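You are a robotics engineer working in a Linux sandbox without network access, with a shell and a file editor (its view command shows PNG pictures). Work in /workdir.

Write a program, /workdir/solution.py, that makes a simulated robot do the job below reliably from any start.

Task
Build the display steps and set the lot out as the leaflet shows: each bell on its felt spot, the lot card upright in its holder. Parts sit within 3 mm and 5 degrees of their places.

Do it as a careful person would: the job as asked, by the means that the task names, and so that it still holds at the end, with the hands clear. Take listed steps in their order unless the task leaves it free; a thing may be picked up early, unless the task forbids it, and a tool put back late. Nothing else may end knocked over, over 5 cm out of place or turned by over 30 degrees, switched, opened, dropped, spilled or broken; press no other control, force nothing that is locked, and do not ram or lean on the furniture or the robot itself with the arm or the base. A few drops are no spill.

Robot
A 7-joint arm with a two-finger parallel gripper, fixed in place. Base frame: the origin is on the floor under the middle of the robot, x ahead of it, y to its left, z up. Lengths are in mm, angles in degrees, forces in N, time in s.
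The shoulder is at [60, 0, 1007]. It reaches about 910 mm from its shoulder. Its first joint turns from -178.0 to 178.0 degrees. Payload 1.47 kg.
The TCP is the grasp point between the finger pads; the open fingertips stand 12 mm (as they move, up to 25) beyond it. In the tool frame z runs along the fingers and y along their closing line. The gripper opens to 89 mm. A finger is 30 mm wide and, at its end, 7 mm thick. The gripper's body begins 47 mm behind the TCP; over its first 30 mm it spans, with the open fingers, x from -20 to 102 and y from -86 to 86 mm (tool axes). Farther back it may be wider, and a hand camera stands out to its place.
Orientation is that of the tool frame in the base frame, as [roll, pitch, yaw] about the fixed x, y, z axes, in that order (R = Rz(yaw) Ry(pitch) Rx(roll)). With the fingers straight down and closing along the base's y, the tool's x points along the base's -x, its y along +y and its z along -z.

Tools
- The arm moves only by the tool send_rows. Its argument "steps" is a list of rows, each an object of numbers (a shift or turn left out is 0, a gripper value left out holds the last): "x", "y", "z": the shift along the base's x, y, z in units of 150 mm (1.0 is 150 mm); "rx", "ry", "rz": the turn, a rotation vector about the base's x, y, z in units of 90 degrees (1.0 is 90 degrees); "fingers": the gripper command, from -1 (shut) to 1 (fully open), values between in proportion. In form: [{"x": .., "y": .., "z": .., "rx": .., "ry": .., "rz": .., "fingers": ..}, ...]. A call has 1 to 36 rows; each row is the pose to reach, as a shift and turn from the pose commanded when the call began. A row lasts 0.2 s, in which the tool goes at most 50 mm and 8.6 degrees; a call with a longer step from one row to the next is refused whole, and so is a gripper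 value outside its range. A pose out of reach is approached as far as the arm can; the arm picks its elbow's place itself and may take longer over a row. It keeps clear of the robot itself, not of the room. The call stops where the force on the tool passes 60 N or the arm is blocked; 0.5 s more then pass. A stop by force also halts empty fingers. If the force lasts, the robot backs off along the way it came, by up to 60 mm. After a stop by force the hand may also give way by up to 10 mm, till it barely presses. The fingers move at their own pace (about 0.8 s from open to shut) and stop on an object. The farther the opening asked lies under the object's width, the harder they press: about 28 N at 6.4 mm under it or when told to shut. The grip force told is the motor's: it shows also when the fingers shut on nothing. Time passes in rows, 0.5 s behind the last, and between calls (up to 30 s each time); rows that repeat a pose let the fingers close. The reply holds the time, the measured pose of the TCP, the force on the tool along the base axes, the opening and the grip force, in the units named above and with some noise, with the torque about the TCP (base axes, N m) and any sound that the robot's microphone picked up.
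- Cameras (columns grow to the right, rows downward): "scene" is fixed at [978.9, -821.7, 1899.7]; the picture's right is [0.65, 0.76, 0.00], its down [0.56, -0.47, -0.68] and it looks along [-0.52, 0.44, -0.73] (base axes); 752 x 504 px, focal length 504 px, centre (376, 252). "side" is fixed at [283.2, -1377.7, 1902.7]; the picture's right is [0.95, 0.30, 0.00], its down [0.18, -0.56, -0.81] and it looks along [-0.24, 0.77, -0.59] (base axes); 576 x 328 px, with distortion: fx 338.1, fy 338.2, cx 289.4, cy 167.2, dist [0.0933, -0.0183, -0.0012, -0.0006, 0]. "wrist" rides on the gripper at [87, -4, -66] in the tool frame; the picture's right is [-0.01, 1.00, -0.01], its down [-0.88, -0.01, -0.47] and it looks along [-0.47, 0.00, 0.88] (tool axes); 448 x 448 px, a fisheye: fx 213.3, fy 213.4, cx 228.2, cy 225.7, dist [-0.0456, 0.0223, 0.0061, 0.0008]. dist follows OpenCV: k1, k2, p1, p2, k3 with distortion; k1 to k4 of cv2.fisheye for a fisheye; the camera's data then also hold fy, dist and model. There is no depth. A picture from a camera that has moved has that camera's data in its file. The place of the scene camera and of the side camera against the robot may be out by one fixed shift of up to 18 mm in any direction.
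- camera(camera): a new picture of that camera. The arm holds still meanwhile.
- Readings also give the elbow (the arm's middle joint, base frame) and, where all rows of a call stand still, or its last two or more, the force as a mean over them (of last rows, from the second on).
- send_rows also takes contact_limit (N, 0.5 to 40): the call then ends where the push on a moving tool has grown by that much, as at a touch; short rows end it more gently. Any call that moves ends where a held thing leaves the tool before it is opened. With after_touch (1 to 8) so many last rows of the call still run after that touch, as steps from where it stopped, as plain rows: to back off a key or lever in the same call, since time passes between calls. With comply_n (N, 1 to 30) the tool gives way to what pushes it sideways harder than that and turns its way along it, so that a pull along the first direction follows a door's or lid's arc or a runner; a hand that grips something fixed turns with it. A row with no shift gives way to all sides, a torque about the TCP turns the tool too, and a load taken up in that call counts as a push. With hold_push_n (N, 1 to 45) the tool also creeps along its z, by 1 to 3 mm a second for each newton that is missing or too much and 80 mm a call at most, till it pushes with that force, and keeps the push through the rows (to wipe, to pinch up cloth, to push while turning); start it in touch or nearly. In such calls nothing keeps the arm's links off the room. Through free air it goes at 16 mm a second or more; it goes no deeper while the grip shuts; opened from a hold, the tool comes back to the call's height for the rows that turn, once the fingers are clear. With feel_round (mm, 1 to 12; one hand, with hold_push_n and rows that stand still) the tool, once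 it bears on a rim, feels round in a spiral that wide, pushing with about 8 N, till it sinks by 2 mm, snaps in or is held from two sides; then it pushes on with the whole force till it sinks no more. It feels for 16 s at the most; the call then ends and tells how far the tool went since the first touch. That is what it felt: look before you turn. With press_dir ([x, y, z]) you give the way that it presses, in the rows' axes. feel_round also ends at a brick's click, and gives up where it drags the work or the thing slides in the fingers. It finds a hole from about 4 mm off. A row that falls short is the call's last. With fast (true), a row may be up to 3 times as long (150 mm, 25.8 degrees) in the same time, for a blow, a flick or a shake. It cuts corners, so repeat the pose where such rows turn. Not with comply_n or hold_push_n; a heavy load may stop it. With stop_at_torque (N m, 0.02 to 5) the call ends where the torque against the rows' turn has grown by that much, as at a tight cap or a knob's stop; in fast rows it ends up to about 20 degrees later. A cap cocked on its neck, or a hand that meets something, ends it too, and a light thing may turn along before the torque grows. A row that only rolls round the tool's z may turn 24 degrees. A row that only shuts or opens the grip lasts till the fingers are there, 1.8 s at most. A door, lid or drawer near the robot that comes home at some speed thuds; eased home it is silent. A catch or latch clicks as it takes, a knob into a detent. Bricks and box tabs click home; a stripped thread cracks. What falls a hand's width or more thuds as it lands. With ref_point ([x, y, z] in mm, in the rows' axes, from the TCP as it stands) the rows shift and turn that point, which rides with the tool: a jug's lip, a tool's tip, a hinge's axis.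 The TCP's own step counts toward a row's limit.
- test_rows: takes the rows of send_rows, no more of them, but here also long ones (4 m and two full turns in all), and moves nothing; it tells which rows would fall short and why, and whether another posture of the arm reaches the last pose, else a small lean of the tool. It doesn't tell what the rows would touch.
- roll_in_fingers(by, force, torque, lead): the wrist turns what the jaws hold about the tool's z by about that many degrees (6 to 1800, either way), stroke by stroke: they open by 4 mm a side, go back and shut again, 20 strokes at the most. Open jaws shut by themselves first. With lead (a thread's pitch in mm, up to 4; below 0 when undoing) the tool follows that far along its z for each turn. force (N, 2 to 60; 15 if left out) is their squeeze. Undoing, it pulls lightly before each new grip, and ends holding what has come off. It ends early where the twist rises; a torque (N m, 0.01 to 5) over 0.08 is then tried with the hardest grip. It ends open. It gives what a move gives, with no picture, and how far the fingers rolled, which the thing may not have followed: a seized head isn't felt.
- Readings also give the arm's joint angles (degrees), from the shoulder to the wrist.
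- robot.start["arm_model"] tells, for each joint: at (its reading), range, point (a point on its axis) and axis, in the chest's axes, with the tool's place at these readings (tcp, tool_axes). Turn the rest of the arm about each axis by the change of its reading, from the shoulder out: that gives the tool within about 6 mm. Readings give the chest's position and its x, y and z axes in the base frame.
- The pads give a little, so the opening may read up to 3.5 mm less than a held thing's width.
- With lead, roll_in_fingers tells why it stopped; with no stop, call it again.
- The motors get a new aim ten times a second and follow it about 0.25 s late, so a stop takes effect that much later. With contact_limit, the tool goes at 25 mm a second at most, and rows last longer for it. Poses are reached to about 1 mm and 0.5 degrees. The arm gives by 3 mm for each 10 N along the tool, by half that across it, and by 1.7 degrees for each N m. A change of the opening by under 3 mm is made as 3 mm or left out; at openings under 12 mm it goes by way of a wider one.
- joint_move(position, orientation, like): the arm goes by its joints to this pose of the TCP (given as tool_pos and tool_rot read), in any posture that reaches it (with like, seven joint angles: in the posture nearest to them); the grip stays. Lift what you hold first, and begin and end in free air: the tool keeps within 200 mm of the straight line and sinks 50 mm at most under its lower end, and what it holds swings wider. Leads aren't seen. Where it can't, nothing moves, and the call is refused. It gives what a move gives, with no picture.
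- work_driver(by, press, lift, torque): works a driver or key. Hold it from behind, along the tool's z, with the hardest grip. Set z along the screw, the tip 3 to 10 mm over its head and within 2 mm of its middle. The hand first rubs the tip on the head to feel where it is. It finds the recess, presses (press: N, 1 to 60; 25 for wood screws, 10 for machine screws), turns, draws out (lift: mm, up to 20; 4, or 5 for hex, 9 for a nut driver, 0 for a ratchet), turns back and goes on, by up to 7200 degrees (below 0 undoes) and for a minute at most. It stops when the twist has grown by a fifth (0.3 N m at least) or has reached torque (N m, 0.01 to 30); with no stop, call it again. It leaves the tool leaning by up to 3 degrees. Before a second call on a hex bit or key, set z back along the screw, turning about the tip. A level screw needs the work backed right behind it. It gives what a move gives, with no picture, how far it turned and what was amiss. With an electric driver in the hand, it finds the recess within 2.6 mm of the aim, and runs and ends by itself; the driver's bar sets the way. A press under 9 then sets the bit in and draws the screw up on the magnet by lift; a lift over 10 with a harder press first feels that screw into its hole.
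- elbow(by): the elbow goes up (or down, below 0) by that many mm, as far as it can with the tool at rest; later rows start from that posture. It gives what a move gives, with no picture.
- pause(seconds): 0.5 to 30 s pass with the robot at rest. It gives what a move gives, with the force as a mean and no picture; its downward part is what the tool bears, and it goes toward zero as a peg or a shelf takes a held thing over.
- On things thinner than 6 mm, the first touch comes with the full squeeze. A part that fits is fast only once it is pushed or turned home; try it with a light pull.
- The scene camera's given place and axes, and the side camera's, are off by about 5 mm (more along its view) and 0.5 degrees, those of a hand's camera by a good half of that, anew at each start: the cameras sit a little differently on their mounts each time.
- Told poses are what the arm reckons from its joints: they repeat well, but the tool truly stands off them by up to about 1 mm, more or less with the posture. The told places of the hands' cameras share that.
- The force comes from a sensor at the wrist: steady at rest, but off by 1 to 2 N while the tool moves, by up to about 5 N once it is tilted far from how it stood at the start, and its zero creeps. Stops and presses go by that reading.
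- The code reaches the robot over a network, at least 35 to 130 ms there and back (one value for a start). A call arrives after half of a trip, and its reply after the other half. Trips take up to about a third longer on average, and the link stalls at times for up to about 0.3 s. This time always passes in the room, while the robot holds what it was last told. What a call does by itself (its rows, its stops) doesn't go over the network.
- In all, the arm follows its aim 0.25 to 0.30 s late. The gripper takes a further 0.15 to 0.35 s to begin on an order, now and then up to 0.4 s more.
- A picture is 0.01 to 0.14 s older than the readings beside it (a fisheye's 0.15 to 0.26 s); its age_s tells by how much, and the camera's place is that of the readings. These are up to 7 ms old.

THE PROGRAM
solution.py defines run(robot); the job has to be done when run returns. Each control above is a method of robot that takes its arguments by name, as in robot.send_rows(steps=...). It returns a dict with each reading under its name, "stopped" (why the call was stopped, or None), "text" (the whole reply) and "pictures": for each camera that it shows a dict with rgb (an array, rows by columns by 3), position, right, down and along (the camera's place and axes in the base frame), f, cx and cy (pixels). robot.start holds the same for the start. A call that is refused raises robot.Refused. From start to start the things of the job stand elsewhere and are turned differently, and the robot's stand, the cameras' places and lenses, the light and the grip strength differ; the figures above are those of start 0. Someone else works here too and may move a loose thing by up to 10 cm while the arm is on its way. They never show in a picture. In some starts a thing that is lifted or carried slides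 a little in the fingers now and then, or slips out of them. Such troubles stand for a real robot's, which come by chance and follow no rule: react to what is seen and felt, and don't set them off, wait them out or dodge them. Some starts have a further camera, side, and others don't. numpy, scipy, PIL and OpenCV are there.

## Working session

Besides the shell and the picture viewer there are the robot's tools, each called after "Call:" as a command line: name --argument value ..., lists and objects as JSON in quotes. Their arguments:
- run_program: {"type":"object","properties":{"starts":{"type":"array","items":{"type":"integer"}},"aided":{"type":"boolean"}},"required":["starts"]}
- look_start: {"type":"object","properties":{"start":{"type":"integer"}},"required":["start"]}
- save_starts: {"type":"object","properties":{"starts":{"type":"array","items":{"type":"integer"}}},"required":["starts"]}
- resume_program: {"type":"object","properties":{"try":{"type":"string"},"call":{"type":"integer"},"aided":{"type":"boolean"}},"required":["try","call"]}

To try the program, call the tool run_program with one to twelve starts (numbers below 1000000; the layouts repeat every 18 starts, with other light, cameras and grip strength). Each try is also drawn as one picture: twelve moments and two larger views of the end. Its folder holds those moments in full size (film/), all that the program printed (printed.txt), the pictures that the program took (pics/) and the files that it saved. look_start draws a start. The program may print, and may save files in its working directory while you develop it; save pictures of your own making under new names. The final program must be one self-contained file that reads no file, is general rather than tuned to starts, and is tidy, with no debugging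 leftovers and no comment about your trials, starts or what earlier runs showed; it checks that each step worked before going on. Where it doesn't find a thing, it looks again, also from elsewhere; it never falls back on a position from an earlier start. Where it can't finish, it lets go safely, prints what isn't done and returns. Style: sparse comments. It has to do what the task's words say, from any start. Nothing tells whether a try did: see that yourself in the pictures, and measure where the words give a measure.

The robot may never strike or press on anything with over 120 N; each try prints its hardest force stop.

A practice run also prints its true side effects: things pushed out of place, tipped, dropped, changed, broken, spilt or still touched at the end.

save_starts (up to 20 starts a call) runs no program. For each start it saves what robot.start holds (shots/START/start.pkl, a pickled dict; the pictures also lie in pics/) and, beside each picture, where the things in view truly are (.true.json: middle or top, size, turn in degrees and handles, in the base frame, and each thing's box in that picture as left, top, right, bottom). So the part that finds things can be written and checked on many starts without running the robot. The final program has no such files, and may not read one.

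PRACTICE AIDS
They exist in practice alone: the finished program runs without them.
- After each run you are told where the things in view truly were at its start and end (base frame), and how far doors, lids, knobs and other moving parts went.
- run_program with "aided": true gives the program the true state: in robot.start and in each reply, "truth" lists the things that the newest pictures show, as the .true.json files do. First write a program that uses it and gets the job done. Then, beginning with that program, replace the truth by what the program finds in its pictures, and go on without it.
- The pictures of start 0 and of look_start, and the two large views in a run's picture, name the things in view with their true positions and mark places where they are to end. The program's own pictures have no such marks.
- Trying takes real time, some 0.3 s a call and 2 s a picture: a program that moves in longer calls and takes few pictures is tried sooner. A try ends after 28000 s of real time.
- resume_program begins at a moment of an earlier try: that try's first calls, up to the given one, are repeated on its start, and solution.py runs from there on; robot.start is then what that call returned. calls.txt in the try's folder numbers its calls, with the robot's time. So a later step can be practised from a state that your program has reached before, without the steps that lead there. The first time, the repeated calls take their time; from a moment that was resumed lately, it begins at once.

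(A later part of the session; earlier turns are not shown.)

```bash
cd /workdir && cat src/40_vision.py src/50_search.py src/55_colours.py
```

```text
# ---------------------------------------------------------------- pictures

def sample(image, pixels):
    flat = pixels.reshape(-1, 2).astype(np.float32)
    padded = np.pad(flat, ((0, -len(flat) % 512 + 512), (0, 0))).reshape(-1, 512, 2)
    values = cv2.remap(image, padded, None, cv2.INTER_LINEAR)
    return values.reshape(len(padded) * 512, -1)[:len(flat)].reshape(pixels.shape[:-1] + image.shape[2:])


class View:
    """A picture of the hand camera. mount holds the correction of its told place."""

    def __init__(self, picture, tool, width, mount):
        self.rgb = picture["rgb"].astype(np.float32)
        self.smooth = cv2.GaussianBlur(self.rgb, (0, 0), 0.7)
        axes = np.c_[picture["right"], picture["down"], picture["along"]]
        self.told = Pose(picture["position"], turn(turn_of(axes)))
        self.focal = np.array([picture["f"], picture["fy"]])
        self.centre = np.array([picture["cx"], picture["cy"]])
        self.lens = np.r_[picture["dist"][::-1], 1]
        self.tool, self.width, self.mount = tool, width, mount

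    @property
    def pose(self):
        return self.told @ self.mount

    def project(self, points):
        local = self.pose.inv(points)
        radius = np.hypot(local[..., 0], local[..., 1]) + 1e-9
        angle = np.arctan2(radius, local[..., 2])
        return local[..., :2] * (angle * np.polyval(self.lens, angle ** 2) / radius)[..., None] * self.focal + self.centre

    def rays(self, pixels):
        flat = (np.asarray(pixels, float) - self.centre) / self.focal
        bent = angle = np.linalg.norm(flat, axis=-1, keepdims=True)
        for _ in range(10):
            angle = bent / np.polyval(self.lens, angle ** 2)
        return np.concatenate([unit(flat) * np.sin(angle), np.cos(angle)], -1) @ self.pose.R.T

    def shows(self, points):
        """Which points lie in the picture and are not behind the gripper."""
        flat = points.reshape(-1, 3)
        size = np.array(self.rgb.shape[1::-1])
        pixels = self.project(flat)
        inside = np.linalg.norm(pixels - self.centre, axis=1) < 0.5 * size[0] - 4
        inside &= np.all(np.abs(pixels - size / 2) < size / 2 - 6, axis=1)
        eye, local = self.tool.inv(self.pose.p), self.tool.inv(flat[inside])
        half, tip = self.width / 2, fingertip(self.width)
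        hand = [((-60, -90, -120), (28, 90, -45.5))]
        for inner, outer, begin, end in ((-1, 12, 36, -1.5), (3, 18, 90, 12), (3, 44, 90, 36)):
            for y0, y1 in ((half + inner, half + outer), (-half - outer, -half - inner)):
                hand.append(((-17, y0, tip - begin), (17, y1, tip - end)))
        inside[inside] = ~blocked(eye, local, np.array(hand, float))
        return inside.reshape(points.shape[:-1])


def visible_edges(view, thing, others):
    eye, edges = view.pose.p, []
    for part in [thing] + thing.riders:
        local_eye = part.pose.inv(eye)
        points, tangents = part.shape.seen_from(local_eye, view.focal[0])
        keep = ~part.shape.hides(local_eye, points)
        points, tangents = part.pose(points[keep]), tangents[keep] @ part.pose.R.T
        keep = view.shows(points) & ~covered(eye, points, [t for t in others if t is not part])
        edges.append(np.array([points[keep], tangents[keep]]))
    return np.concatenate(edges, 1)


def covered(eye, points, things):
    hidden = np.zeros(len(points), bool)
    for thing in things:
        back = thing.pose.inv
        hidden |= blocked(back(eye), back(points), thing.shape.boxes + [[-1, -1, 0], [1, 1, -1]])
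    return hidden


def measure_edges(view, points, tangents, reach):
    """For each edge point: the offset in px to the picture's edge, its strength, and px per mm of a shift."""
    pixels = view.project(points)
    jacobian = np.stack([view.project(points + axis * 0.1) - pixels for axis in (X, Y, Z)], -1) / 0.1
    along = unit((jacobian * tangents[:, None]).sum(-1))
    normal = along[:, ::-1] * [1, -1]
    offsets = np.arange(-reach - 1, reach + 1.01, 0.5)
    line = pixels[:, None] + normal[:, None] * offsets[:, None]
    profile = sum(sample(view.smooth, line + along[:, None] * k) for k in (-1.3, 0, 1.3)) / 3
    change = (profile[:, 2:] - profile[:, :-2]) / (profile.mean(1, keepdims=True) + 25)
    grey = change.mean(-1)
    slope = np.sqrt(grey ** 2 + 2 * ((change - grey[..., None]) ** 2).sum(-1))
    before, here, after = slope[:, :-2], slope[:, 1:-1], slope[:, 2:]
    offsets = offsets[2:-2]
    merit = (here >= before) * (here > after) * here / (here + 0.1) * np.exp(-(offsets / reach) ** 2)
    pick = np.arange(len(points)), merit.argmax(1)
    fine = 0.25 * (before[pick] - after[pick]) / np.minimum(before[pick] - 2 * here[pick] + after[pick], -1e-9)
    strength = (merit[pick] > 0) * here[pick] ** 2 / (here[pick] ** 2 + 0.04 ** 2)
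    return offsets[pick[1]] + np.clip(fine, -0.5, 0.5), strength, (jacobian * normal[:, :, None]).sum(1)


FLAT = (30, 30, 0, 0, 0, 20)  # freedom of a fit: mm along and degrees about the base's x, y, z
LEVEL = (30, 30, 10, 0, 0, 20)
UPRIGHT = (30, 30, 0, 0, 0, 0)
FREE = (30, 30, 30, 20, 20, 20)


def robust_step(jacobian, offsets, strength, tolerance, spread, gone):
    """Least squares that shrugs off stray edges; spread holds the parameters near where they began."""
    hold = np.diag(1 / (np.asarray(spread, float) ** 2 + 1e-10))
    step = np.zeros(jacobian.shape[1])
    for width in (2, 1.4, 1, 1):
        weight = strength / (1 + ((offsets - jacobian @ step) / (tolerance * width)) ** 2) ** 2
        step = np.linalg.solve(jacobian.T @ (jacobian * weight[:, None]) + hold, jacobian.T @ (weight * offsets) - hold @ gone)
    return step


def fit(thing, views, freedom, others=(), reaches=(6, 4, 3, 2, 2), frame=None):
    """Moves a thing onto its edges in the views, as freely as allowed along and about the frame's axes."""
    frame, gone = frame or Pose(thing.pose.p), np.zeros(6)
    for reach in reaches:
        rows = []
        for view in views:
            points, tangents = visible_edges(view, thing, others)
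            offsets, strength, gain = measure_edges(view, points, tangents, reach)
            rows.append(np.c_[gain @ frame.R, np.radians(np.cross(points - frame.p, gain)) @ frame.R, offsets, strength])
        rows = np.vstack(rows)
        step = robust_step(rows[:, :6], rows[:, 6], rows[:, 7], reach / 2.5, freedom, gone)
        gone += step
        thing.move_to(frame @ Pose(step[:3], turn(step[3:])) @ frame.inv @ thing.pose)
    return support(thing, views, others)


def support(thing, views, others=()):
    """The share of a thing's visible edges that the views confirm."""
    found, expected = 0, 0
    for view in views:
        offsets, strength, _ = measure_edges(view, *visible_edges(view, thing, others), 3)
        found += (strength * np.exp(-(offsets / 1.2) ** 2)).sum()
        expected += len(offsets)
    return found / max(expected, 20)


def calibrate(board, scale, views, reaches, loose=1.0):
    """Fits the board's pose, the kit's scale and the camera's place on the hand together."""
    mount = views[0].mount
    spread = np.r_[30, 30, 30, 0, 0, 20, 0.1, loose * np.array([3, 3, 5, 0.4, 0.4, 0.4])]
    gone = np.r_[np.zeros(7), mount.p, turn_of(mount.R)]
    for reach in reaches:
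        rows = []
        for view in views:
            points, tangents = visible_edges(view, board, ())
            offsets, strength, gain = measure_edges(view, points, tangents, reach)
            arm, eye = points - board.pose.p, view.pose
            rows.append(np.c_[gain, np.radians(np.cross(arm, gain)), (arm * gain).sum(1), -gain @ eye.R,
                              -np.radians(np.cross(points - eye.p, gain)) @ eye.R, offsets, strength])
        rows = np.vstack(rows)
        step = robust_step(rows[:, :13], rows[:, 13], rows[:, 14], reach / 2.5, spread, gone)
        gone += step
        scale *= 1 + step[6]
        board.pose, board.shape = Pose(board.pose.p + step[:3], turn(step[3:6]) @ board.pose.R), board_shape(scale)
        mount.p, mount.R = mount(step[7:10]), mount.R @ turn(step[10:])
    board.support = support(board, views)
    return scale


# ---------------------------------------------------------------- finding things

def edge_field(image):
    """The direction of edges as a doubled angle; its length tells how clear they are."""
    log = np.log(image + 25)
    grey = log.mean(2, keepdims=True)
    channels = np.concatenate([grey, 1.8 * (log - grey)], 2)
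    gy, gx = np.gradient(channels, axis=(0, 1))
    tensor = np.stack([(gx * gx - gy * gy).sum(2), (2 * gx * gy).sum(2), (gx * gx + gy * gy).sum(2)], 2)
    return tensor[..., :2] / (0.5 * tensor[..., 2:] + 0.5 * cv2.dilate(tensor[..., 2], None)[..., None] + 0.03 ** 2)


def shade_field(image):
    """How much brighter or darker than its surroundings each place is."""
    grey = np.log(image.mean(2) + 15)
    return np.tanh(2 * (grey - cv2.GaussianBlur(grey, (0, 0), 14)))[..., None]


class Map:
    """Views laid on level planes around a place; what truly lies at a plane's height agrees in all of them."""

    def __init__(self, views, centre, half, cell):
        self.views, self.cell = views, cell
        self.corner = np.r_[np.asarray(centre)[:2] - half, 0]
        self.size = int(2 * half / cell / 4) * 4

    def images(self, height):
        steps = (np.arange(self.size // 4) * 4 + 1.5) * self.cell
        points = self.corner + Z * height + X * steps[:, None] + Y * steps[:, None, None]
        for view in self.views:
            seen = cv2.erode(view.shows(points).astype(np.float32), None)
            pixels, seen = (cv2.resize(a, (self.size, self.size)) for a in (view.project(points), seen))
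            yield sample(view.smooth, pixels), seen[..., None]

    def field(self, height, kind):
        total, count = 0, 0
        for image, seen in self.images(height):
            total, count = total + kind(image) * seen, count + seen
        return (total / np.maximum(count, min(1.5, len(self.views)))).astype(np.float32)

    def agreement(self, height):
        fields = [edge_field(image) * seen for image, seen in self.images(height)]
        return sum((a * b).mean() for a, b in itertools.combinations(fields, 2))

    def match(self, base, points, weights, kind, yaws):
        """The best score and yaw at each place, for marks whose weights(yaw) are compared with a field."""
        levels = np.round(points[:, 2] / 3)
        fields = {k: self.field(base + points[levels == k, 2].mean(), kind) for k in set(levels)}
        best, best_yaw = np.full((2, self.size, self.size), -9.0)
        for yaw in yaws:
            cells = np.round(points @ turn(Z * yaw).T / self.cell).astype(int)[:, 1::-1]
            middle, marks, score = np.abs(cells).max(0), weights(yaw) / len(points), 0
            for level, field in fields.items():
                kernel = np.zeros((*(2 * middle + 1), field.shape[2]), np.float32)
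                np.add.at(kernel, tuple((cells + middle)[levels == level].T), marks[levels == level])
                for image, part in zip(cv2.split(field), cv2.split(kernel)):
                    score = score + cv2.filter2D(image, -1, part, borderType=cv2.BORDER_CONSTANT)
            best_yaw[score > best] = yaw
            best = np.maximum(best, score)
        return best, best_yaw

    def peaks(self, score, yaws, base, count, apart):
        rows, columns = np.nonzero(score == ndimage.maximum_filter(score, int(2 * apart / self.cell) + 1))
        order = np.argsort(-score[rows, columns])[:count]
        return [Pose(self.corner + (c * self.cell, r * self.cell, base), turn(Z * yaws[r, c]))
                for r, c in zip(rows[order], columns[order])]

    def candidates(self, shape, base, yaws, count, apart=20):
        """Likely poses of an upright shape, by its level edges."""
        points, tangents = shape.level_edges()

        def weights(yaw):
            doubled = 2 * (np.arctan2(tangents[:, 1], tangents[:, 0]) + np.radians(yaw + 90))
            return np.c_[np.cos(doubled), np.sin(doubled)]

        return self.peaks(*self.match(base, points, weights, edge_field, yaws), base, count, apart)


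def find(name, shape, area, base, yaws, count, others):
    """Fitted candidates with their support, the best first."""
    found = []
    for pose in area.candidates(shape, base, yaws, count):
        thing = Thing(name, shape, pose)
        thing.support = fit(thing, area.views, (30, 30, 1, 0, 0, 20), others, (4, 3, 2, 2))
        found.append(thing)
    return sorted(found, key=lambda thing: -thing.support)


def settle(thing, levels, views, others):
    """Puts a thing on the level that it fits best; the first is preferred."""
    tried = []
    for thing.pose in [Pose((*thing.pose.p[:2], level), thing.pose.R) for level in levels]:
        tried.append((fit(thing, views, FLAT, others, (4, 3, 2, 2)) + 0.06 * (not tried), thing.pose))
    score, thing.pose = best(tried)
    thing.support += score - tried[0][0]


def work_height(views, centre):
    """The height at which the views agree best."""
    eye = np.mean([view.pose.p[2] for view in views])
    coarse = max(eye - np.geomspace(250, 800, 45), key=lambda z: Map(views, centre, eye - z, (eye - z) / 75).agreement(z))
    return max(coarse + np.arange(-15, 16, 3), key=Map(views, centre, 400, 3).agreement)


def find_board(views):
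    """The board and the kit's scale, before anything about the place is known."""
    centre = np.mean([view.pose.p for view in views], 0)
    height, found = work_height(views, centre), []
    for guess in (0.93, 0.99):
        for pose in Map(views, centre, 600, 3.5).candidates(board_shape(guess), height + 4, np.arange(0, 360, 3), 2, 60):
            for quarter in (0, 90, 180, 270):
                board = Thing("board", board_shape(guess), pose @ Pose(R=turn(Z * quarter)))
                found.append((board, calibrate(board, guess, views, (6, 5, 4, 3, 2), loose=0)))
    return max(found, key=lambda pair: pair[0].support)


def find_leaflet(views, centre, table):
    """Finds the sheet by the two dark pictures on the white of its lowest row."""
    slope = Pose(R=turn(X * 60))
    grid = np.array([(x, y, 0) for x in range(-288, 95, 6) for y in (-26, -13, 0, 13, 26)], float)
    dark = (np.abs(grid[:, 0]) < 34) | ((np.abs(grid[:, 0] + 202) < 22) & (grid[:, 1] < 5))
    light = (np.abs(grid[:, 0]) > 41) & (np.abs(grid[:, 0] + 202) > 42)
    weights = (light * np.where(np.abs(grid[:, 0]) < 70, 2, 0.6) - 2 * dark)[:, None]
    area, base = Map(views, centre, 700, 4), table - slope(Y * SHEET[2])[2]
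    scores = area.match(base, slope(grid), lambda yaw: weights, shade_field, azimuth(centre) - np.arange(0, 180, 2))
    found = []
    for pose in area.peaks(*scores, base, 4, 40):
        leaflet = Thing("leaflet", leaflet_shape(), pose @ slope)
        fit(leaflet, views, FLAT, (), (8, 6, 4))
        leaflet.support = fit(leaflet, views, LEVEL, (), (4, 3, 2))
        found.append(leaflet)
    return max(found, key=lambda thing: thing.support)


# ---------------------------------------------------------------- telling the bells apart

TINTS = dict(  # log(red / green) and log(blue / green) against white paper
    brass=(0.16, -0.56), nickel=(-0.02, 0.02), copper=(0.45, -0.32),
    blue=(-0.23, 0.39), red=(0.71, -0.22), green=(-0.34, -0.5))
ROWS = (("knob", ("brass", "nickel", "copper")), ("enamel", ("blue", "red", "green")), ("tall", ("brass", "nickel", "copper")))
HANDLES = dict(enamel=TINTS["brass"], tall=(0.26, -0.23))


def tint(colours, white):
    red, green, blue = np.log(np.median(colours, 0) / white + 0.08)
    return np.array([red - green, blue - green])


def tint_error(seen, wanted, vivid=(0.7, 1.4)):
    wanted = np.array(wanted)
    return np.linalg.norm(seen - wanted * np.clip(seen @ wanted / (wanted @ wanted), *vivid))


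def read_plan(view, leaflet):
    """The bells' names by row (front first) and column, the paper's colour and the worst misfit."""
    def colours(points):
        return sample(view.rgb, view.project(leaflet.pose(points)))

    white = np.median(colours([(x, y, 0) for x in (-44, -42, 42, 44) for y in range(-30, 31, 5)]), 0)
    ring = np.array([heading(a) * r for a in range(0, 360, 20) for r in (2.8, 3.6)])
    plan, misfit = [], 0
    for y, (kind, finishes) in zip(DOWELS, ROWS):
        seen = [tint(colours(ring + (X * k * FELT[0] + Y * (y + CHEEK_Y)) * PLAN), white) for k in (-1, 0, 1)]
        cost = np.array([[tint_error(spot, TINTS[finish], (0.4, 0.9)) for finish in finishes] for spot in seen])
        spots, picks = linear_sum_assignment(cost)
        plan.append([f"{finishes[k]} {kind}" for k in picks])
        misfit = max(misfit, cost[spots, picks].max())
    return plan, white, misfit


def bell_colours(bell, heights, views, others):
    """Per view, the colours on the near side of a bell at some heights."""
    colours = []
    for view in views:
        side = azimuth(bell.pose.inv(view.pose.p))
        points = bell.pose([heading(side + a) * np.interp(z, bell.shape.heights, bell.shape.radii) + Z * z
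                            for z in heights for a in range(-70, 71, 10)])
        keep = view.shows(points) & ~covered(view.pose.p, points, [t for t in others if t is not bell])
        if keep.mean() > 0.5:
            colours.append(sample(view.smooth, view.project(points[keep])))
    return colours


def bell_likeness(bell, views, others, white):
    """How well a fitted bell answers to each name of its kind: by outline, colours and the gleam of nickel."""
    shape, scores = bell.shape, {}
    body, dome, handle = (bell_colours(bell, heights, views, others) for heights in (
        (10, 14, 18, 21), shape.shoulder + np.arange(-4, 5), shape.heights[-1] - np.array([3, 6, 9])))
    if min(len(body), len(dome), len(handle)) < min(2, len(views)):
        return scores
    gleam = np.log(np.median([c.mean(1).max() for c in dome]) / np.median(np.vstack(body)))
    for finish in dict(ROWS)[shape.kind]:
        errors = [tint_error(tint(np.vstack(seen), white), wanted) / (0.2 + 0.9 * np.linalg.norm(wanted))
                  for seen, wanted in ((body, TINTS[finish]), (handle, HANDLES.get(shape.kind, TINTS[finish])))]
        scores[f"{finish} {shape.kind}"] = (bell.support - errors[0] ** 2 - 0.4 * errors[1] ** 2
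                                            + (finish == "nickel") * (min(gleam, 0.4) - 0.3))
    return scores


def find_bells(names, scale, area, base, others, white):
    """The best candidate for each name; its support allows for the colours."""
    places = []
    for kind in sorted({name.split()[1] for name in names}):
        shape = Bell(kind, scale)
        spots = np.array([heading(a) * r + Z * shape.shoulder for r in (3, 7, 15, 19) for a in range(0, 360, 20)])
        bright = np.where(np.hypot(spots[:, :1], spots[:, 1:2]) < 10, 1, -1)
        gleams = area.peaks(*area.match(base, spots, lambda yaw: bright, shade_field, [0]), base, 8, 20)
        for pose in area.candidates(shape, base, [0], 16) + gleams:
            bell = Thing(kind, shape, pose)
            bell.support = fit(bell, area.views, UPRIGHT, others, (6, 4, 3, 2, 2))
            place = next((p for p in places if np.linalg.norm(p[0] - bell.pose.p) < 25), None)
            if place is None:
                place = (bell.pose.p, {})
                places.append(place)
            for name, score in bell_likeness(bell, area.views, others, white).items():
                if name not in place[1] or score > place[1][name].support:
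                    place[1][name] = Thing(name, bell.shape, bell.pose, score)
    scores = np.array([[found[name].support if name in found else -9 for _, found in places] for name in names])
    rows, columns = linear_sum_assignment(np.maximum(scores, 0), maximize=True)
    return [places[c][1][names[r]] for r, c in zip(rows, columns) if scores[r, c] > 0]
```

```bash
cd /workdir && cat src/60_grasps.py src/70_eyes.py
```

```text
# ---------------------------------------------------------------- grasps

HOLDS = dict(  # y and z of the fingertips, side of the camera, width between the pads
    cheek=((38, 80, -90, 12), (38, 80, 90, 12), (56, 82, 0, 56), (56, 82, 180, 56)),
    brace=((0, 28, 0, 6),), tread=((0, -5, 0, 52),), card=((0, 33, 0, 2),),
    knob=((0, 28.5, 0, 13.5),), enamel=((0, 38, 0, 11.5),), tall=((0, 52, 0, 13.5),))
LEANS = (0, 10, -10, 15, -15, 20, -20, 25, -25, 30, 35, 40)
SLACK = dict(tread=7, card=14)  # of the open fingers
JOINTS = dict(  # how deep a part goes in, how high it may be felt to stand when in, its play along and across the pads
    cheek=(TENON, 4.5, 0.7, 0.5), brace=(BRACE[2], 9, 1.1, 0.6), tread=(11, 4, 1.3, 1.1), card=(10, 6.5, 1.6, 0.7))
SLIDE = dict(  # how freely a held part is refitted: along the pads and downward (mm), about the closing line (degrees)
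    cheek=(0.3, 2, 2), brace=(1, 2, 0.15), tread=(1, 2, 2), card=(0, 0, 0))


def turns_of(kind):
    """The turns about its upright axis that leave a part looking the same."""
    return range(0, 360, 15) if kind in BELLS else (0,) if kind == "cheek" else (0, 180)


class Grasp:
    """The tool's pose in a part's frame."""

    def __init__(self, kind, hold, lean, scale):
        y, z, side, width = hold
        self.width = width * scale
        self.opening = self.width + SLACK.get(kind, 16)
        self.pad = Z * (fingertip(self.width) - 12)
        R = downward(side, lean)
        self.pose = Pose((0, y * scale, z * scale + 12) - R @ self.pad, R)

    def frame(self, tool):
        """An upright frame between the pads, y along the closing line."""
        return Pose(tool(self.pad), turn(Z * (azimuth(tool.R[:, 1]) - 90)))


def clearance(tool, opening, things):
    """The least distance between the hand and the things."""
    half, tip = opening / 2, fingertip(opening)
    hand = [((-15, half, -47), (15, half + reach, tip - end)) for reach, end in ((7, 0), (19, 20), (40, 42))]
    hand = np.array(hand + [((-38, 0, -200), (40, 60, -47)), ((0, 0, -110), (115, 30, -47))])
    points = tool.inv(np.vstack([thing.points for thing in things]))[:, None]
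    points[..., 1] = np.abs(points[..., 1])
    return np.linalg.norm(points - np.clip(points, hand[:, 0], hand[:, 1]), axis=2).min()


# ---------------------------------------------------------------- the table

class Scene:
    """What the hand camera has found out about the table."""

    def __init__(self, robot, arm):
        self.robot, self.arm, self.kin = robot, arm, arm.kin
        self.mount = Pose()
        self.camera = arm.pose.inv(robot.start["pictures"]["wrist"]["position"])
        self.board = self.scale = self.plan = self.white = None
        self.things, self.last_seen, self.trays = [], {}, {}

    def loose(self, name=None):
        return [t for t in self.things if t.kind in HOLDS and t not in self.board.riders and name in (None, t.name)]

    def forget(self, thing):
        self.things.remove(thing)
        self.last_seen[thing.name] = thing.pose.p

    def levels(self, kind):
        """The heights that a part may stand on, the usual one first."""
        usual = (-1.8, -9.6) if kind == "tread" else (-9.6,)
        return self.board.pose.p[2] + np.array([*usual, -BOARD["thick"], 0]) * self.scale

    # -------- moving and looking

    def travel(self, goal, *then, load=None):
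        """Goes to a pose, or to a place above it, over the top of all that is near the way."""
        arm, kin = self.arm, self.kin
        ends = [(kin.bearing(p), np.linalg.norm((p - kin.shoulder)[:2])) for p in (arm.aim.p, goal.p)]
        way = np.array([kin.shoulder + heading(bearing) * radius for bearing, radius in np.linspace(*ends, 12)])
        hang = arm.pose.p[2] - load.points[:, 2].min() if load else 0
        height = -np.inf
        for points in (t.points for t in self.things if t is not load and t.kind != "leaflet"):
            if np.linalg.norm((points[:, None] - way)[..., :2], axis=2).min() < 150:
                height = max(height, points[:, 2].max() + 35 + max(hang, 30))
        if arm.aim.p[2] < height - 5:
            arm.move(kin.within_reach(arm.aim + Z * (height - arm.aim.p[2])))
        arm.swing(kin.within_reach(goal + Z * max(0, height - goal.p[2])), goal, *then)

    def look(self):
        self.arm.rest()
        picture = self.robot.camera(camera="wrist")["pictures"]["wrist"]
        return View(picture, self.arm.pose, self.arm.width, self.mount)

    def look_from(self, eye, side, lean):
        R = downward(side, lean)
        goal = self.kin.within_reach(Pose(eye - R @ self.camera, R))
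        while self.things and clearance(goal, OPEN, self.things) < 30:
            goal = self.kin.within_reach(goal + Z * 15)
        self.travel(goal)
        self.arm.move(goal)
        return self.look()

    def overview(self, bearings=(0, 30, 60)):
        return [self.look_from(self.kin.shoulder + heading(b) * 500 + Z * 190, b, 25) for b in bearings]

    def look_around(self, centre, height, radius=70, phase=0):
        bearing = self.kin.bearing(centre)
        middle = np.r_[centre[:2], self.board.pose.p[2] + height] - heading(bearing) * 25
        return [self.look_from(middle + heading(bearing + phase + a) * radius, bearing, 22) for a in (-110, 0, 110)]

    # -------- the first look

    def survey(self):
        self.arm.grip(OPEN)
        for bearings in ((0, 30, 60), (50, 25, -10), (0, -30, -60), (60, 90, 120)):
            views = self.overview(bearings)
            if self.measure_board(views):
                break
        else:
            raise Trouble("the board was not found")
        self.things = [self.board]
        self.read_leaflet(views)
        area = Map(views, self.board.pose.p, 600, 2.5)
        for kind in ("cheek", "tread", "tall"):
            self.spot(kind, area)
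        for tray, kinds in (("bells", BELLS), ("treads", ["tread"])):
            places = [t.pose.p for t in self.things if t.kind in kinds]
            if places:
                self.trays[tray] = np.median(places, 0)
        if "bells" in self.trays:
            views = self.look_around(self.trays["bells"], 260)
            self.things = [t for t in self.things if t.kind not in BELLS]
            self.spot("tall", Map(views, self.trays["bells"], 240, 1.5))

    def measure_board(self, views):
        """Finds the board, and calibrates the camera and the kit's scale on it."""
        self.mount.p, self.mount.R = np.zeros(3), np.eye(3)
        self.board, self.scale = find_board(views)
        if self.board.support < 0.5:
            return False
        centre = self.board.pose.p
        bearing = self.kin.bearing(centre)
        close = [self.look_from(centre + heading(bearing + side) * out + Z * height, bearing + side, lean)
                 for side, lean, out, height in ((-120, 0, 80, 200), (-80, 35, -30, 200), (0, -15, 110, 170),
                                                 (0, 20, 0, 200), (80, 35, -30, 200), (120, 0, 80, 200))]
        self.scale = calibrate(self.board, self.scale, views + close, (8, 6, 4, 3, 2, 2, 2))
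        return min(support(self.board, [view]) for view in close) > 0.55

    def read_leaflet(self, views):
        centre = self.board.pose.p
        for back, height in ((170, 230), (140, 200), (200, 260)):
            leaflet = find_leaflet(views, centre, centre[2] - BOARD["thick"] * self.scale)
            front = azimuth(leaflet.pose.R[:, 2])
            self.things = [self.board, leaflet]
            views = views + [self.look_from(leaflet.pose.p + heading(front) * back + Z * height, front + 180, 35)]
            fit(leaflet, views, LEVEL, (), (4, 3, 2))
            plan = Thing("plan", leaflet_shape(plan_only=True), leaflet.pose)
            if fit(plan, views[-1:], (2, 2, 2, 0, 0, 0), (), (3, 2, 2)) > 0.7:
                self.plan, self.white, misfit = read_plan(views[-1], plan)
                if misfit < 0.35:
                    return
        raise Trouble("the leaflet could not be read")

    # -------- keeping track

    def in_sight(self, thing, views):
        """Whether at least two of the views show most of a thing's upper part."""
        points, others = thing.points, [t for t in self.things if t is not thing]
        points = points[points[:, 2] >= points[:, 2].mean()]
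        return sum((v.shows(points) & ~covered(v.pose.p, points, others)).mean() > 0.55 for v in views) >= 2

    def has_room(self, thing):
        middle = thing.points.mean(0)
        return np.linalg.norm((middle - self.kin.shoulder)[:2]) < 880 and all(
            np.linalg.norm(t.points.mean(0) - middle) > 25 and np.linalg.norm(t.points - middle, axis=1).min() > 10
            for t in self.things)

    def spot(self, kind, area):
        """Adds the parts of a kind (for a bell, all bells) that are missing and show in an area."""
        levels = self.levels(kind)
        if kind in BELLS:
            names = [name for row in self.plan for name in row if all(t.name != name for t in self.things)]
            found = find_bells(names, self.scale, area, levels[0], self.things, self.white)
        else:
            yaws = np.arange(0, 360 / len(turns_of(kind)), dict(brace=1.5, tread=2).get(kind, 3))
            found = find(kind, shape_of(kind, self.scale), area, levels[0], yaws, 25 if kind == "card" else 8, self.things)
        for thing in found:
            missing = sum(t.name == thing.name for t in self.things) < dict(cheek=2, tread=3).get(kind, 1)
            if missing and self.has_room(thing) and self.in_sight(thing, area.views):
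                settle(thing, levels, area.views, self.things)
                if thing.support > (0.4 if kind in BELLS else 0.56):
                    self.things.append(thing)

    def search(self, name):
        """Looks for a part where it or its tray was last seen, then all over the table."""
        kind = name.split()[-1]
        tray = self.trays.get("bells" if kind in (*BELLS, "cheek") else "treads", self.board.pose.p)
        centre = self.last_seen.get(name, tray)
        self.arm.grip(OPEN)
        for centre, height, phase in ((centre, 260, 0), (None, 0, 0), (tray, 290, 60), (centre, 220, 180)):
            if centre is None:
                area = Map(self.overview(), self.board.pose.p, 600, 2.5)
            else:
                area = Map(self.look_around(centre, height, phase=phase), centre, 260, 1.5)
                for thing in self.loose():
                    if self.in_sight(thing, area.views) and support(thing, area.views, self.things) < 0.2:
                        self.forget(thing)
            self.spot(kind, area)
            if self.loose(name):
                return
        raise Missing(f"the {name} was not found")

    def confirm(self, thing, views):
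        """Refits a thing near its known place. False if the newest view does not show it there."""
        before = thing.pose
        fit(thing, views, (30, 30, 0.1, 0, 0, 20), self.things, (8, 6, 4, 3, 2, 2))
        thing.support = support(thing, views[-1:], self.things)
        if thing.support > (0.28 if thing.name.startswith("nickel") else 0.48):
            return True
        thing.move_to(before)
        return False

    def lean_of(self, card, seat, views):
        """Fits the card as it may lean in its slot."""
        pivot, tried = seat + Z * 5, []
        for lean in (-6, -3, 0, 3, 6):
            card.pose = pivot @ Pose(R=turn(X * lean)) @ pivot.inv @ seat
            tried.append((fit(card, views, (1, 0.2, 0, 5, 0, 0.2), self.things, (3, 2, 2), pivot), card.pose))
        card.support, card.pose = best(tried)
        return card.pose.tilt

    def follow_board(self, view):
        """Refits the board with all that is on it; finds it anew if it has been moved."""
        if self.confirm(self.board, [view]):
            return
        before, tried = self.board.pose, []
        area = Map([view], before.p, 280, 2)
        for pose in area.candidates(self.board.shape, before.p[2], before.yaw + np.arange(-60, 61, 2), 8):
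            self.board.move_to(pose)
            if self.confirm(self.board, [view]):
                tried.append((self.board.support, self.board.pose))
        self.board.move_to(best(tried)[1] if tried else before)
        if not tried:
            raise Trouble("the board is not where it was")
```

```bash
cd /workdir && cat src/80_job.py src/90_run.py dev/debug.py build.sh
```

```text
# ---------------------------------------------------------------- the job

class Step:
    def __init__(self, name, seat):
        self.name, self.seat = name, seat
        self.part = None  # set once it is done


class Job:
    def __init__(self, robot):
        self.arm = Arm(robot)
        self.kin = self.arm.kin
        self.scene = Scene(robot, self.arm)
        self.steps = []
        self.part = self.grasp = self.origin = None  # what the hand holds, how, and where it came from
        self.taken = self.held = None  # its pose in the tool frame, at first and now

    def list_steps(self):
        """Each part with its pose on the board, in the leaflet's order."""
        rows = [(y + CHEEK_Y, z - TENON) for y, z in zip(DOWELS, STEPS)]
        steps = [("cheek", (x, CHEEK_Y, -TENON)) for x in (-SPAN, SPAN)]
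        steps += [("brace", (0, CHEEK_Y + np.mean(NOTCH[:2]), rows[2][1] - BRACE[2]))]
        steps += [("tread", (0, y, z)) for y, z in rows]
        for (y, z), names in list(zip(rows, self.scene.plan))[::-1]:
            steps += [(name, (k * FELT[0], y, z + TREAD[2] + FELT[2])) for k, name in zip((-1, 0, 1), names)]
        steps += [("card", (0, BOARD["holder_y"], 0))]
        return [Step(name, Pose(np.array(place) * self.scene.scale)) for name, place in steps]

    # -------- choosing a grasp

    def above(self, tool, rise):
        return self.kin.within_reach(tool + Z * rise)

    def best_turn(self, part, pose, grasp):
        """A pose of the part, turned to where the hand has room and reach, or None."""
        others = [t for t in self.scene.things if t is not part]
        options = []
        for angle in turns_of(part.kind):
            turned = pose @ Pose(R=turn(Z * angle))
            tool = turned @ grasp.pose
            room = clearance(tool, grasp.opening, others)
            twist = abs(wrap(azimuth(tool.R[:, 0]) - self.kin.bearing(tool.p)))
            if room > 2 or part.kind == "tread":
                options.append((min(room, 20) - twist / 40, turned, tool))
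        for _, turned, tool in sorted(options, key=lambda option: -option[0]):
            raised = tool + (Z * 100 - heading(self.kin.bearing(tool.p)) * 24)
            if self.kin.posture(raised, tool + Z * 40, tool) is not None:
                return turned
        return None

    def choose_grasp(self, part, seat):
        for lean, hold in itertools.product(LEANS, HOLDS[part.kind]):
            grasp = Grasp(part.kind, hold, lean, self.scene.scale)
            turned = self.best_turn(part, part.pose, grasp)
            if turned and self.best_turn(part, self.scene.board.pose @ seat, grasp):
                part.pose = turned
                return grasp
        raise Trouble(f"there is no way to grip the {part.name}")

    # -------- picking up

    def pick(self, step):
        scene = self.scene
        if not scene.loose(step.name):
            scene.search(step.name)
        on_board = [t for t in scene.loose(step.name) if np.abs(scene.board.pose.inv(t.pose.p)[:2]).max() < 110]
        part = min(on_board or scene.loose(step.name), key=lambda t: np.linalg.norm(t.pose.p - self.kin.shoulder))
        try:
            self.take(part, self.choose_grasp(part, step.seat))
        except Trouble:
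            scene.forget(part)
            raise
        tool = self.arm.aim
        self.arm.move(tool + Z * 40, step=10)
        self.arm.move(self.above(tool, 100), step=20)

    def take(self, part, grasp):
        scene, arm = self.scene, self.arm
        scene.travel(self.above(part.pose @ grasp.pose, 110), part.pose @ grasp.pose)
        arm.grip(grasp.opening)
        views = []
        for rise in (110, 45):
            arm.move(self.above(part.pose @ grasp.pose, rise), step=20)
            views.append(scene.look())
            if not scene.confirm(part, views):
                raise Trouble(f"the {part.name} is not where it was")
        tool = part.pose @ grasp.pose + -arm.lag
        arm.move(tool + Z * 40)
        if part.kind == "tread":  # the gaps beside a tread only take fingers that are nearly shut
            reached = arm.move(tool + Z * 8, step=5, contact_limit=6)
            if reached:
                arm.grip(grasp.width + 1)
                if not arm.move(tool, step=2, contact_limit=6):
                    arm.move(Pose(arm.pose.p + Z, tool.R))
        else:
            reached = arm.move(tool, step=5, contact_limit=6)
        if not reached:
            raise Trouble(f"the fingers met something above the {part.name}")
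        arm.grip(0)
        view = scene.look()
        if abs(arm.width - grasp.width) > min(3, 0.6 * grasp.width):
            arm.grip(grasp.opening)
            raise Trouble(f"the fingers missed the {part.name}")
        fit(part, [view], (0.5, 1, 0, 0, 0, 0.5), scene.things, (6, 4, 3, 2, 2), grasp.frame(view.tool))
        self.part, self.grasp, self.origin = part, grasp, part.pose
        self.taken = self.held = view.tool.inv @ part.pose

    # -------- setting down

    def holding(self):
        return self.part is not None and self.arm.width > 0.5 * self.grasp.width

    def sight(self):
        """Measures the held part, which may have slid, and the board in one picture."""
        part, view = self.part, self.scene.look()
        if not self.holding():
            raise Trouble(f"the {part.name} slipped out")
        frame, tried = self.grasp.frame(view.tool), []
        along, down, about = SLIDE.get(part.kind, (0.05, 2, 0.5))
        starts = [frame @ Pose(-Z * drop, turn(Y * tilt)) @ frame.inv @ view.tool @ self.taken
                  for drop, tilt in [(0, 0), *itertools.product((3, 7) if down else (), (0, -3, 3))]]
        for k, part.pose in enumerate(starts + [view.tool @ self.held]):
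            score = fit(part, [view], (along, 0.5, down, 0.03, about, 0.3), self.scene.things, (6, 4, 3, 2, 2), frame)
            tried.append((score + 0.04 * (k == 0), part.pose))
        part.support, part.pose = best(tried)
        self.held = view.tool.inv @ part.pose
        self.scene.follow_board(view)
        return view

    def goal(self, seat):
        return self.scene.board.pose @ seat @ self.held.inv

    def place(self, step):
        scene, arm, part = self.scene, self.arm, self.part
        turned = self.best_turn(part, scene.board.pose @ step.seat, self.grasp)
        if turned is None:
            raise Trouble(f"the place of the {part.name} is out of reach")
        seat = scene.board.pose.inv @ turned
        depth = 0 if part.kind in BELLS else JOINTS[part.kind][0] * scene.scale
        part.pose = arm.pose @ self.held
        scene.travel(self.above(self.goal(seat), depth + 60), self.goal(seat), load=part)
        self.sight()
        arm.move(self.above(self.goal(seat), arm.aim.p[2] - self.goal(seat).p[2]))
        arm.move(self.goal(seat) + Z * (depth + 12), step=15)
        before = scene.board.pose
        self.sight()
        if np.linalg.norm(scene.board.pose.p - before.p) > 8:
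            raise Trouble("the board has been moved")
        if part.kind in BELLS:
            self.set_down(seat)
        else:
            self.insert(seat, depth)
        tool, step.part, self.part = arm.aim, part, None
        part.pose = scene.board.pose @ step.seat
        scene.board.riders.append(part)
        for attempt in range(8):
            if attempt:  # the card has toppled in its slot: the pads set it upright again
                arm.move(tool + Z * 40)
                arm.move(tool, step=5, contact_limit=6)
                arm.grip(0)
            self.let_go()
            views = [scene.look()]
            scene.confirm(scene.board, views)
            if self.sits_well(step, views):
                return
            if part.kind != "card" or part.support < 0.55:
                break
        self.inspect([step])

    def let_go(self):
        arm = self.arm
        for gap in (5.5, 6.3):  # a card is first given just the room to settle on its edge
            if arm.width < 3.5:
                arm.grip(gap)
                arm.rest()
        arm.grip(self.grasp.opening)
        arm.move(self.above(arm.aim, 25), self.above(arm.aim, 60), step=12)

    def set_down(self, seat):
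        """Lowers a bell till it stands, and shifts it till it is in the middle of its felt."""
        scene, arm, part = self.scene, self.arm, self.part
        lag = arm.lag
        for _ in range(3):
            aim = self.goal(seat) + -lag
            arm.move(aim + Z * 7, step=5)
            if arm.move(aim + Z * -10, step=2, contact_limit=4):
                raise Trouble(f"the {part.name} did not come to stand")
            view = self.sight()
            target = scene.board.pose(seat.p)
            if abs(target[2] - part.pose.p[2]) > 7:
                raise Trouble(f"something is in the way of the {part.name}")
            ray = part.pose.p - view.pose.p
            part.pose = part.pose + ray * (target[2] - part.pose.p[2]) / ray[2]
            self.held = view.tool.inv @ part.pose
            if np.linalg.norm(part.pose.p - target) < 1.1:
                return
            arm.move(arm.aim + Z * 5, step=5)

    def insert(self, seat, depth):
        """Lowers a part into its joints; where it lands on their rim, lifts it and tries a little aside."""
        arm, part = self.arm, self.part
        lag, (_, allowance, along, across) = arm.lag, JOINTS[part.kind]
        pattern = sorted(itertools.product(range(-4, 5), range(-2, 3)), key=lambda p: p[0] ** 2 + 3 * p[1] ** 2)
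        for count, (i, j) in enumerate(pattern[:25], 1):
            goal = self.goal(seat)
            aim = goal + (self.grasp.frame(goal).R @ (i * along, j * across, 0) - lag)
            arm.move(aim + Z * (depth + 6), step=8)
            arm.move(aim + Z * -6, step=2.5, contact_limit=6)
            height = arm.pose.p[2] - goal.p[2]
            if height < allowance:
                self.sight()
                if part.pose.p[2] - self.scene.board.pose(seat.p)[2] < allowance + 2.5:
                    return
            if part.kind == "card" and depth + 1.5 < height < 2 * depth:  # seen edge-on, its sliding can only be felt
                self.taken = self.held = arm.pose.inv @ (arm.pose @ self.held + Z * (depth - height))
            arm.move(aim + Z * (depth + 8), step=8)
            if count % 3 == 1:
                self.sight()
        raise Trouble(f"the {part.name} did not go in")

    # -------- checking

    def sits_well(self, step, views):
        part, target = step.part, self.scene.board.pose @ step.seat
        if part.kind == "card":
            return self.scene.lean_of(part, target, views) < (4 if len(views) == 1 else 5) and part.support > 0.5
        seen = self.scene.confirm(part, views)
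        error = target.inv @ part.pose
        return seen and np.linalg.norm(error.p[:2]) < 2 and (part.kind in BELLS or abs(error.yaw) < 3)

    def inspect(self, steps):
        """Looks at the stand from three sides and reopens the steps whose part is not in its place."""
        scene = self.scene
        self.arm.grip(OPEN)
        views = scene.look_around(scene.board.pose(np.mean([step.seat.p for step in steps], 0)), 300, radius=100)
        scene.confirm(scene.board, views)
        for step in steps:
            part = step.part
            part.pose = scene.board.pose @ step.seat
            views.sort(key=lambda view: len(visible_edges(view, part, scene.things)[0]))
            if not self.sits_well(step, views):
                step.part = None
                scene.board.riders.remove(part)

    def recover(self):
        """Gets the hand clear after a mishap, and notes a part that has slipped out."""
        self.arm.rest()
        if self.part and not self.holding():
            self.part.pose = self.arm.pose @ self.held
            self.scene.forget(self.part)
            self.arm.grip(self.grasp.opening)
            self.part = None
        if self.scene.things and clearance(self.arm.aim, OPEN, [t for t in self.scene.things if t is not self.part]) < 120:
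            self.arm.move(self.above(self.arm.aim, 35), self.above(self.arm.aim, 70), step=12)

    def put_back(self):
        arm, tool = self.arm, self.origin @ self.held.inv
        self.part.pose = arm.pose @ self.held
        self.scene.travel(self.above(tool, 100), tool, load=self.part)
        arm.move(self.above(tool, 100))
        arm.move(tool + Z * 40, tool + Z * -5, step=4, contact_limit=6)
        self.part.pose, self.part = self.origin, None
        self.let_go()

    def carry_out(self, step):
        for _ in range(6):
            try:
                if self.part is None:
                    self.pick(step)
                self.place(step)
            except Missing:
                raise
            except Trouble as trouble:
                print("Trying again:", trouble)
                self.recover()
            if step.part:
                return
        raise Trouble(f"the {step.name} could not be set in its place")

    def run(self):
        self.scene.survey()
        self.steps = self.list_steps()
        for _ in range(3):
            for step in self.steps:
                if step.part is None:
                    self.carry_out(step)
            self.inspect([step for step in self.steps if step.name not in ("cheek", "brace", "tread")])
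            if all(step.part for step in self.steps):
                return
        raise Trouble("the last look found parts out of place")

    def withdraw(self):
        self.recover()
        if self.part:
            self.put_back()


def run(robot):
    job = Job(robot)
    try:
        job.run()
        print("The steps are built and the lot is set out.")
    except Trouble as trouble:
        left = [step.name for step in job.steps if step.part is None]
        print(f"Stopped because {trouble}. Not done: {', '.join(left) or 'all of it'}.")
    try:
        job.withdraw()
    except Trouble as trouble:
        print(f"The hand could not be taken clear: {trouble}.")


# ---- dev only
import pickle, sys, time, traceback
np.set_printoptions(precision=2, suppress=True, linewidth=200)
_LOG = []; _STATE = {}
def log(*a):
    t = _STATE['arm'].reply.get('time_s', 0) if 'arm' in _STATE else 0
    with open('log.txt', 'a') as f:
        print('%6.1f c%d' % (t, _STATE.get('calls', 0)), *[('%.2f' % x if isinstance(x, float) else x) for x in a], file=f)
_look = Scene.look
def look(self):
    v = _look(self); n = _STATE['n'] = _STATE.get('n', -1) + 1; v.n = n; job = _STATE.get('job')
    pickle.dump(dict(pic=_STATE['pic'], tool=(v.tool.p, v.tool.R), width=v.width, mount=(self.mount.p, self.mount.R), scale=getattr(self, 'scale', 1),
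        things=[(t.name, t.pose.p, t.pose.R, t in self.board.riders) for t in self.things], truth=_STATE.get('truth'), white=getattr(self, 'white', None), plan=self.plan, trays=self.trays,
        held=job and job.part and (self.things.index(job.part), job.held.p, job.held.R), call=_STATE.get('calls')), open('v%03d.pkl' % n, 'wb'))
    return v
Scene.look = look
_confirm = Scene.confirm
def confirm(self, thing, views, *a, **k):
    b = thing.pose; r = _confirm(self, thing, views, *a, **k)
    log('  confirm v%d' % views[-1].n, thing.name, r, thing.support, thing.pose.p - b.p, wrap(thing.pose.yaw - b.yaw)); return r
Scene.confirm = confirm
_spot = Scene.spot
def spot(self, kind, area, *a, **k):
    n = len(self.things); r = _spot(self, kind, area, *a, **k)
    log('spot v%d' % area.views[-1].n, kind, *['%s %.2f %s' % (t.name, t.support, t.pose.p.round()) for t in self.things[n:]]); return r
Scene.spot = spot
_sight = Job.sight
def sight(self, *a, **k):
    p = self.part
    try: return _sight(self, *a, **k)
    finally:
        f = self.grasp.frame(self.arm.pose); c = f.inv @ self.arm.pose @ self.held @ self.taken.inv @ self.arm.pose.inv @ f
        log('  held v%d' % _STATE['n'], p.name, p.support, c.p.round(1), turn_of(c.R).round(1), 'w', self.arm.width, 'lag', self.arm.lag[:2], 'SLID' * bool(c.p[2] < -2.2 or abs(turn_of(c.R)[1]) > 1.8))
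Job.sight = sight
_take = Job.take
def take(self, part, grasp):
    _take(self, part, grasp)
    log('pick', part.name, 'w', self.arm.width - grasp.width, 'lean %.0f side %.0f' % (180 - grasp.pose.tilt, azimuth(grasp.pose.R[:, 0])), (self.taken @ grasp.pose).p.round(1))
Job.take = take
_move = Arm.move
def move(self, *goals, **k):
    r = _move(self, *goals, **k); job = _STATE['job']
    if 'contact_limit' in k and (job.part or not r): log('touch', job.part and job.part.name, (self.pose.p - goals[-1].p).round(1), 'free' * r)
    return r
Arm.move = move
_sits = Job.sits_well
def sits(self, step, views):
    r = _sits(self, step, views); e = (self.scene.board.pose @ step.seat).inv @ step.part.pose
    log('sits%d' % len(views), step.name, r, step.part.support, e.p.round(1), e.tilt); return r
Job.sits_well = sits
_print = print
def print(*a, **k):
    _print(*a, **k)
    if not k: log('PRINT', *a)
_init = Job.__init__
def init(self, robot):
    _init(self, robot); _STATE['job'] = self; _STATE['arm'] = self.arm
Job.__init__ = init
class _Spy:
    def __init__(self, robot): self._r = robot
    def __getattr__(self, n):
        f = getattr(self._r, n)
        if n in ('start', 'Refused'): return f
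        def g(**k):
            _STATE['calls'] = _STATE.get('calls', 0) + 1
            r = f(**k)
            if n == 'camera': _STATE['pic'] = r['pictures'].get('wrist'); _STATE['truth'] = r.get('truth')
            with open('replies.txt', 'a') as o: print(_STATE['calls'], n, {a: b for a, b in k.items() if a not in ('steps', 'like', 'position', 'orientation')}, ' | '.join(l for l in r['text'].splitlines() if not l.startswith(('chest', 'elbow'))), file=o)
            if r['stopped'] and 'contact_limit' not in k: log('STOPPED', r['stopped'])
            for l in r['text'].splitlines():
                if 'sound' in l or 'heard' in l or 'out of reach' in l: log('TEXT', l[:150])
            return r
        return g
_run = run
def run(robot):
    t0 = time.process_time(); _STATE.clear()
    try: _run(_Spy(robot))
    except Exception: log(traceback.format_exc()); print(traceback.format_exc()[-400:])
    log('cpu', time.process_time() - t0)
#!/bin/sh
cd /workdir
cat src/[1-9]*.py > solution.py
[ "$1" = final ] || cat dev/debug.py $1 >> solution.py
python3 -m py_compile solution.py
```

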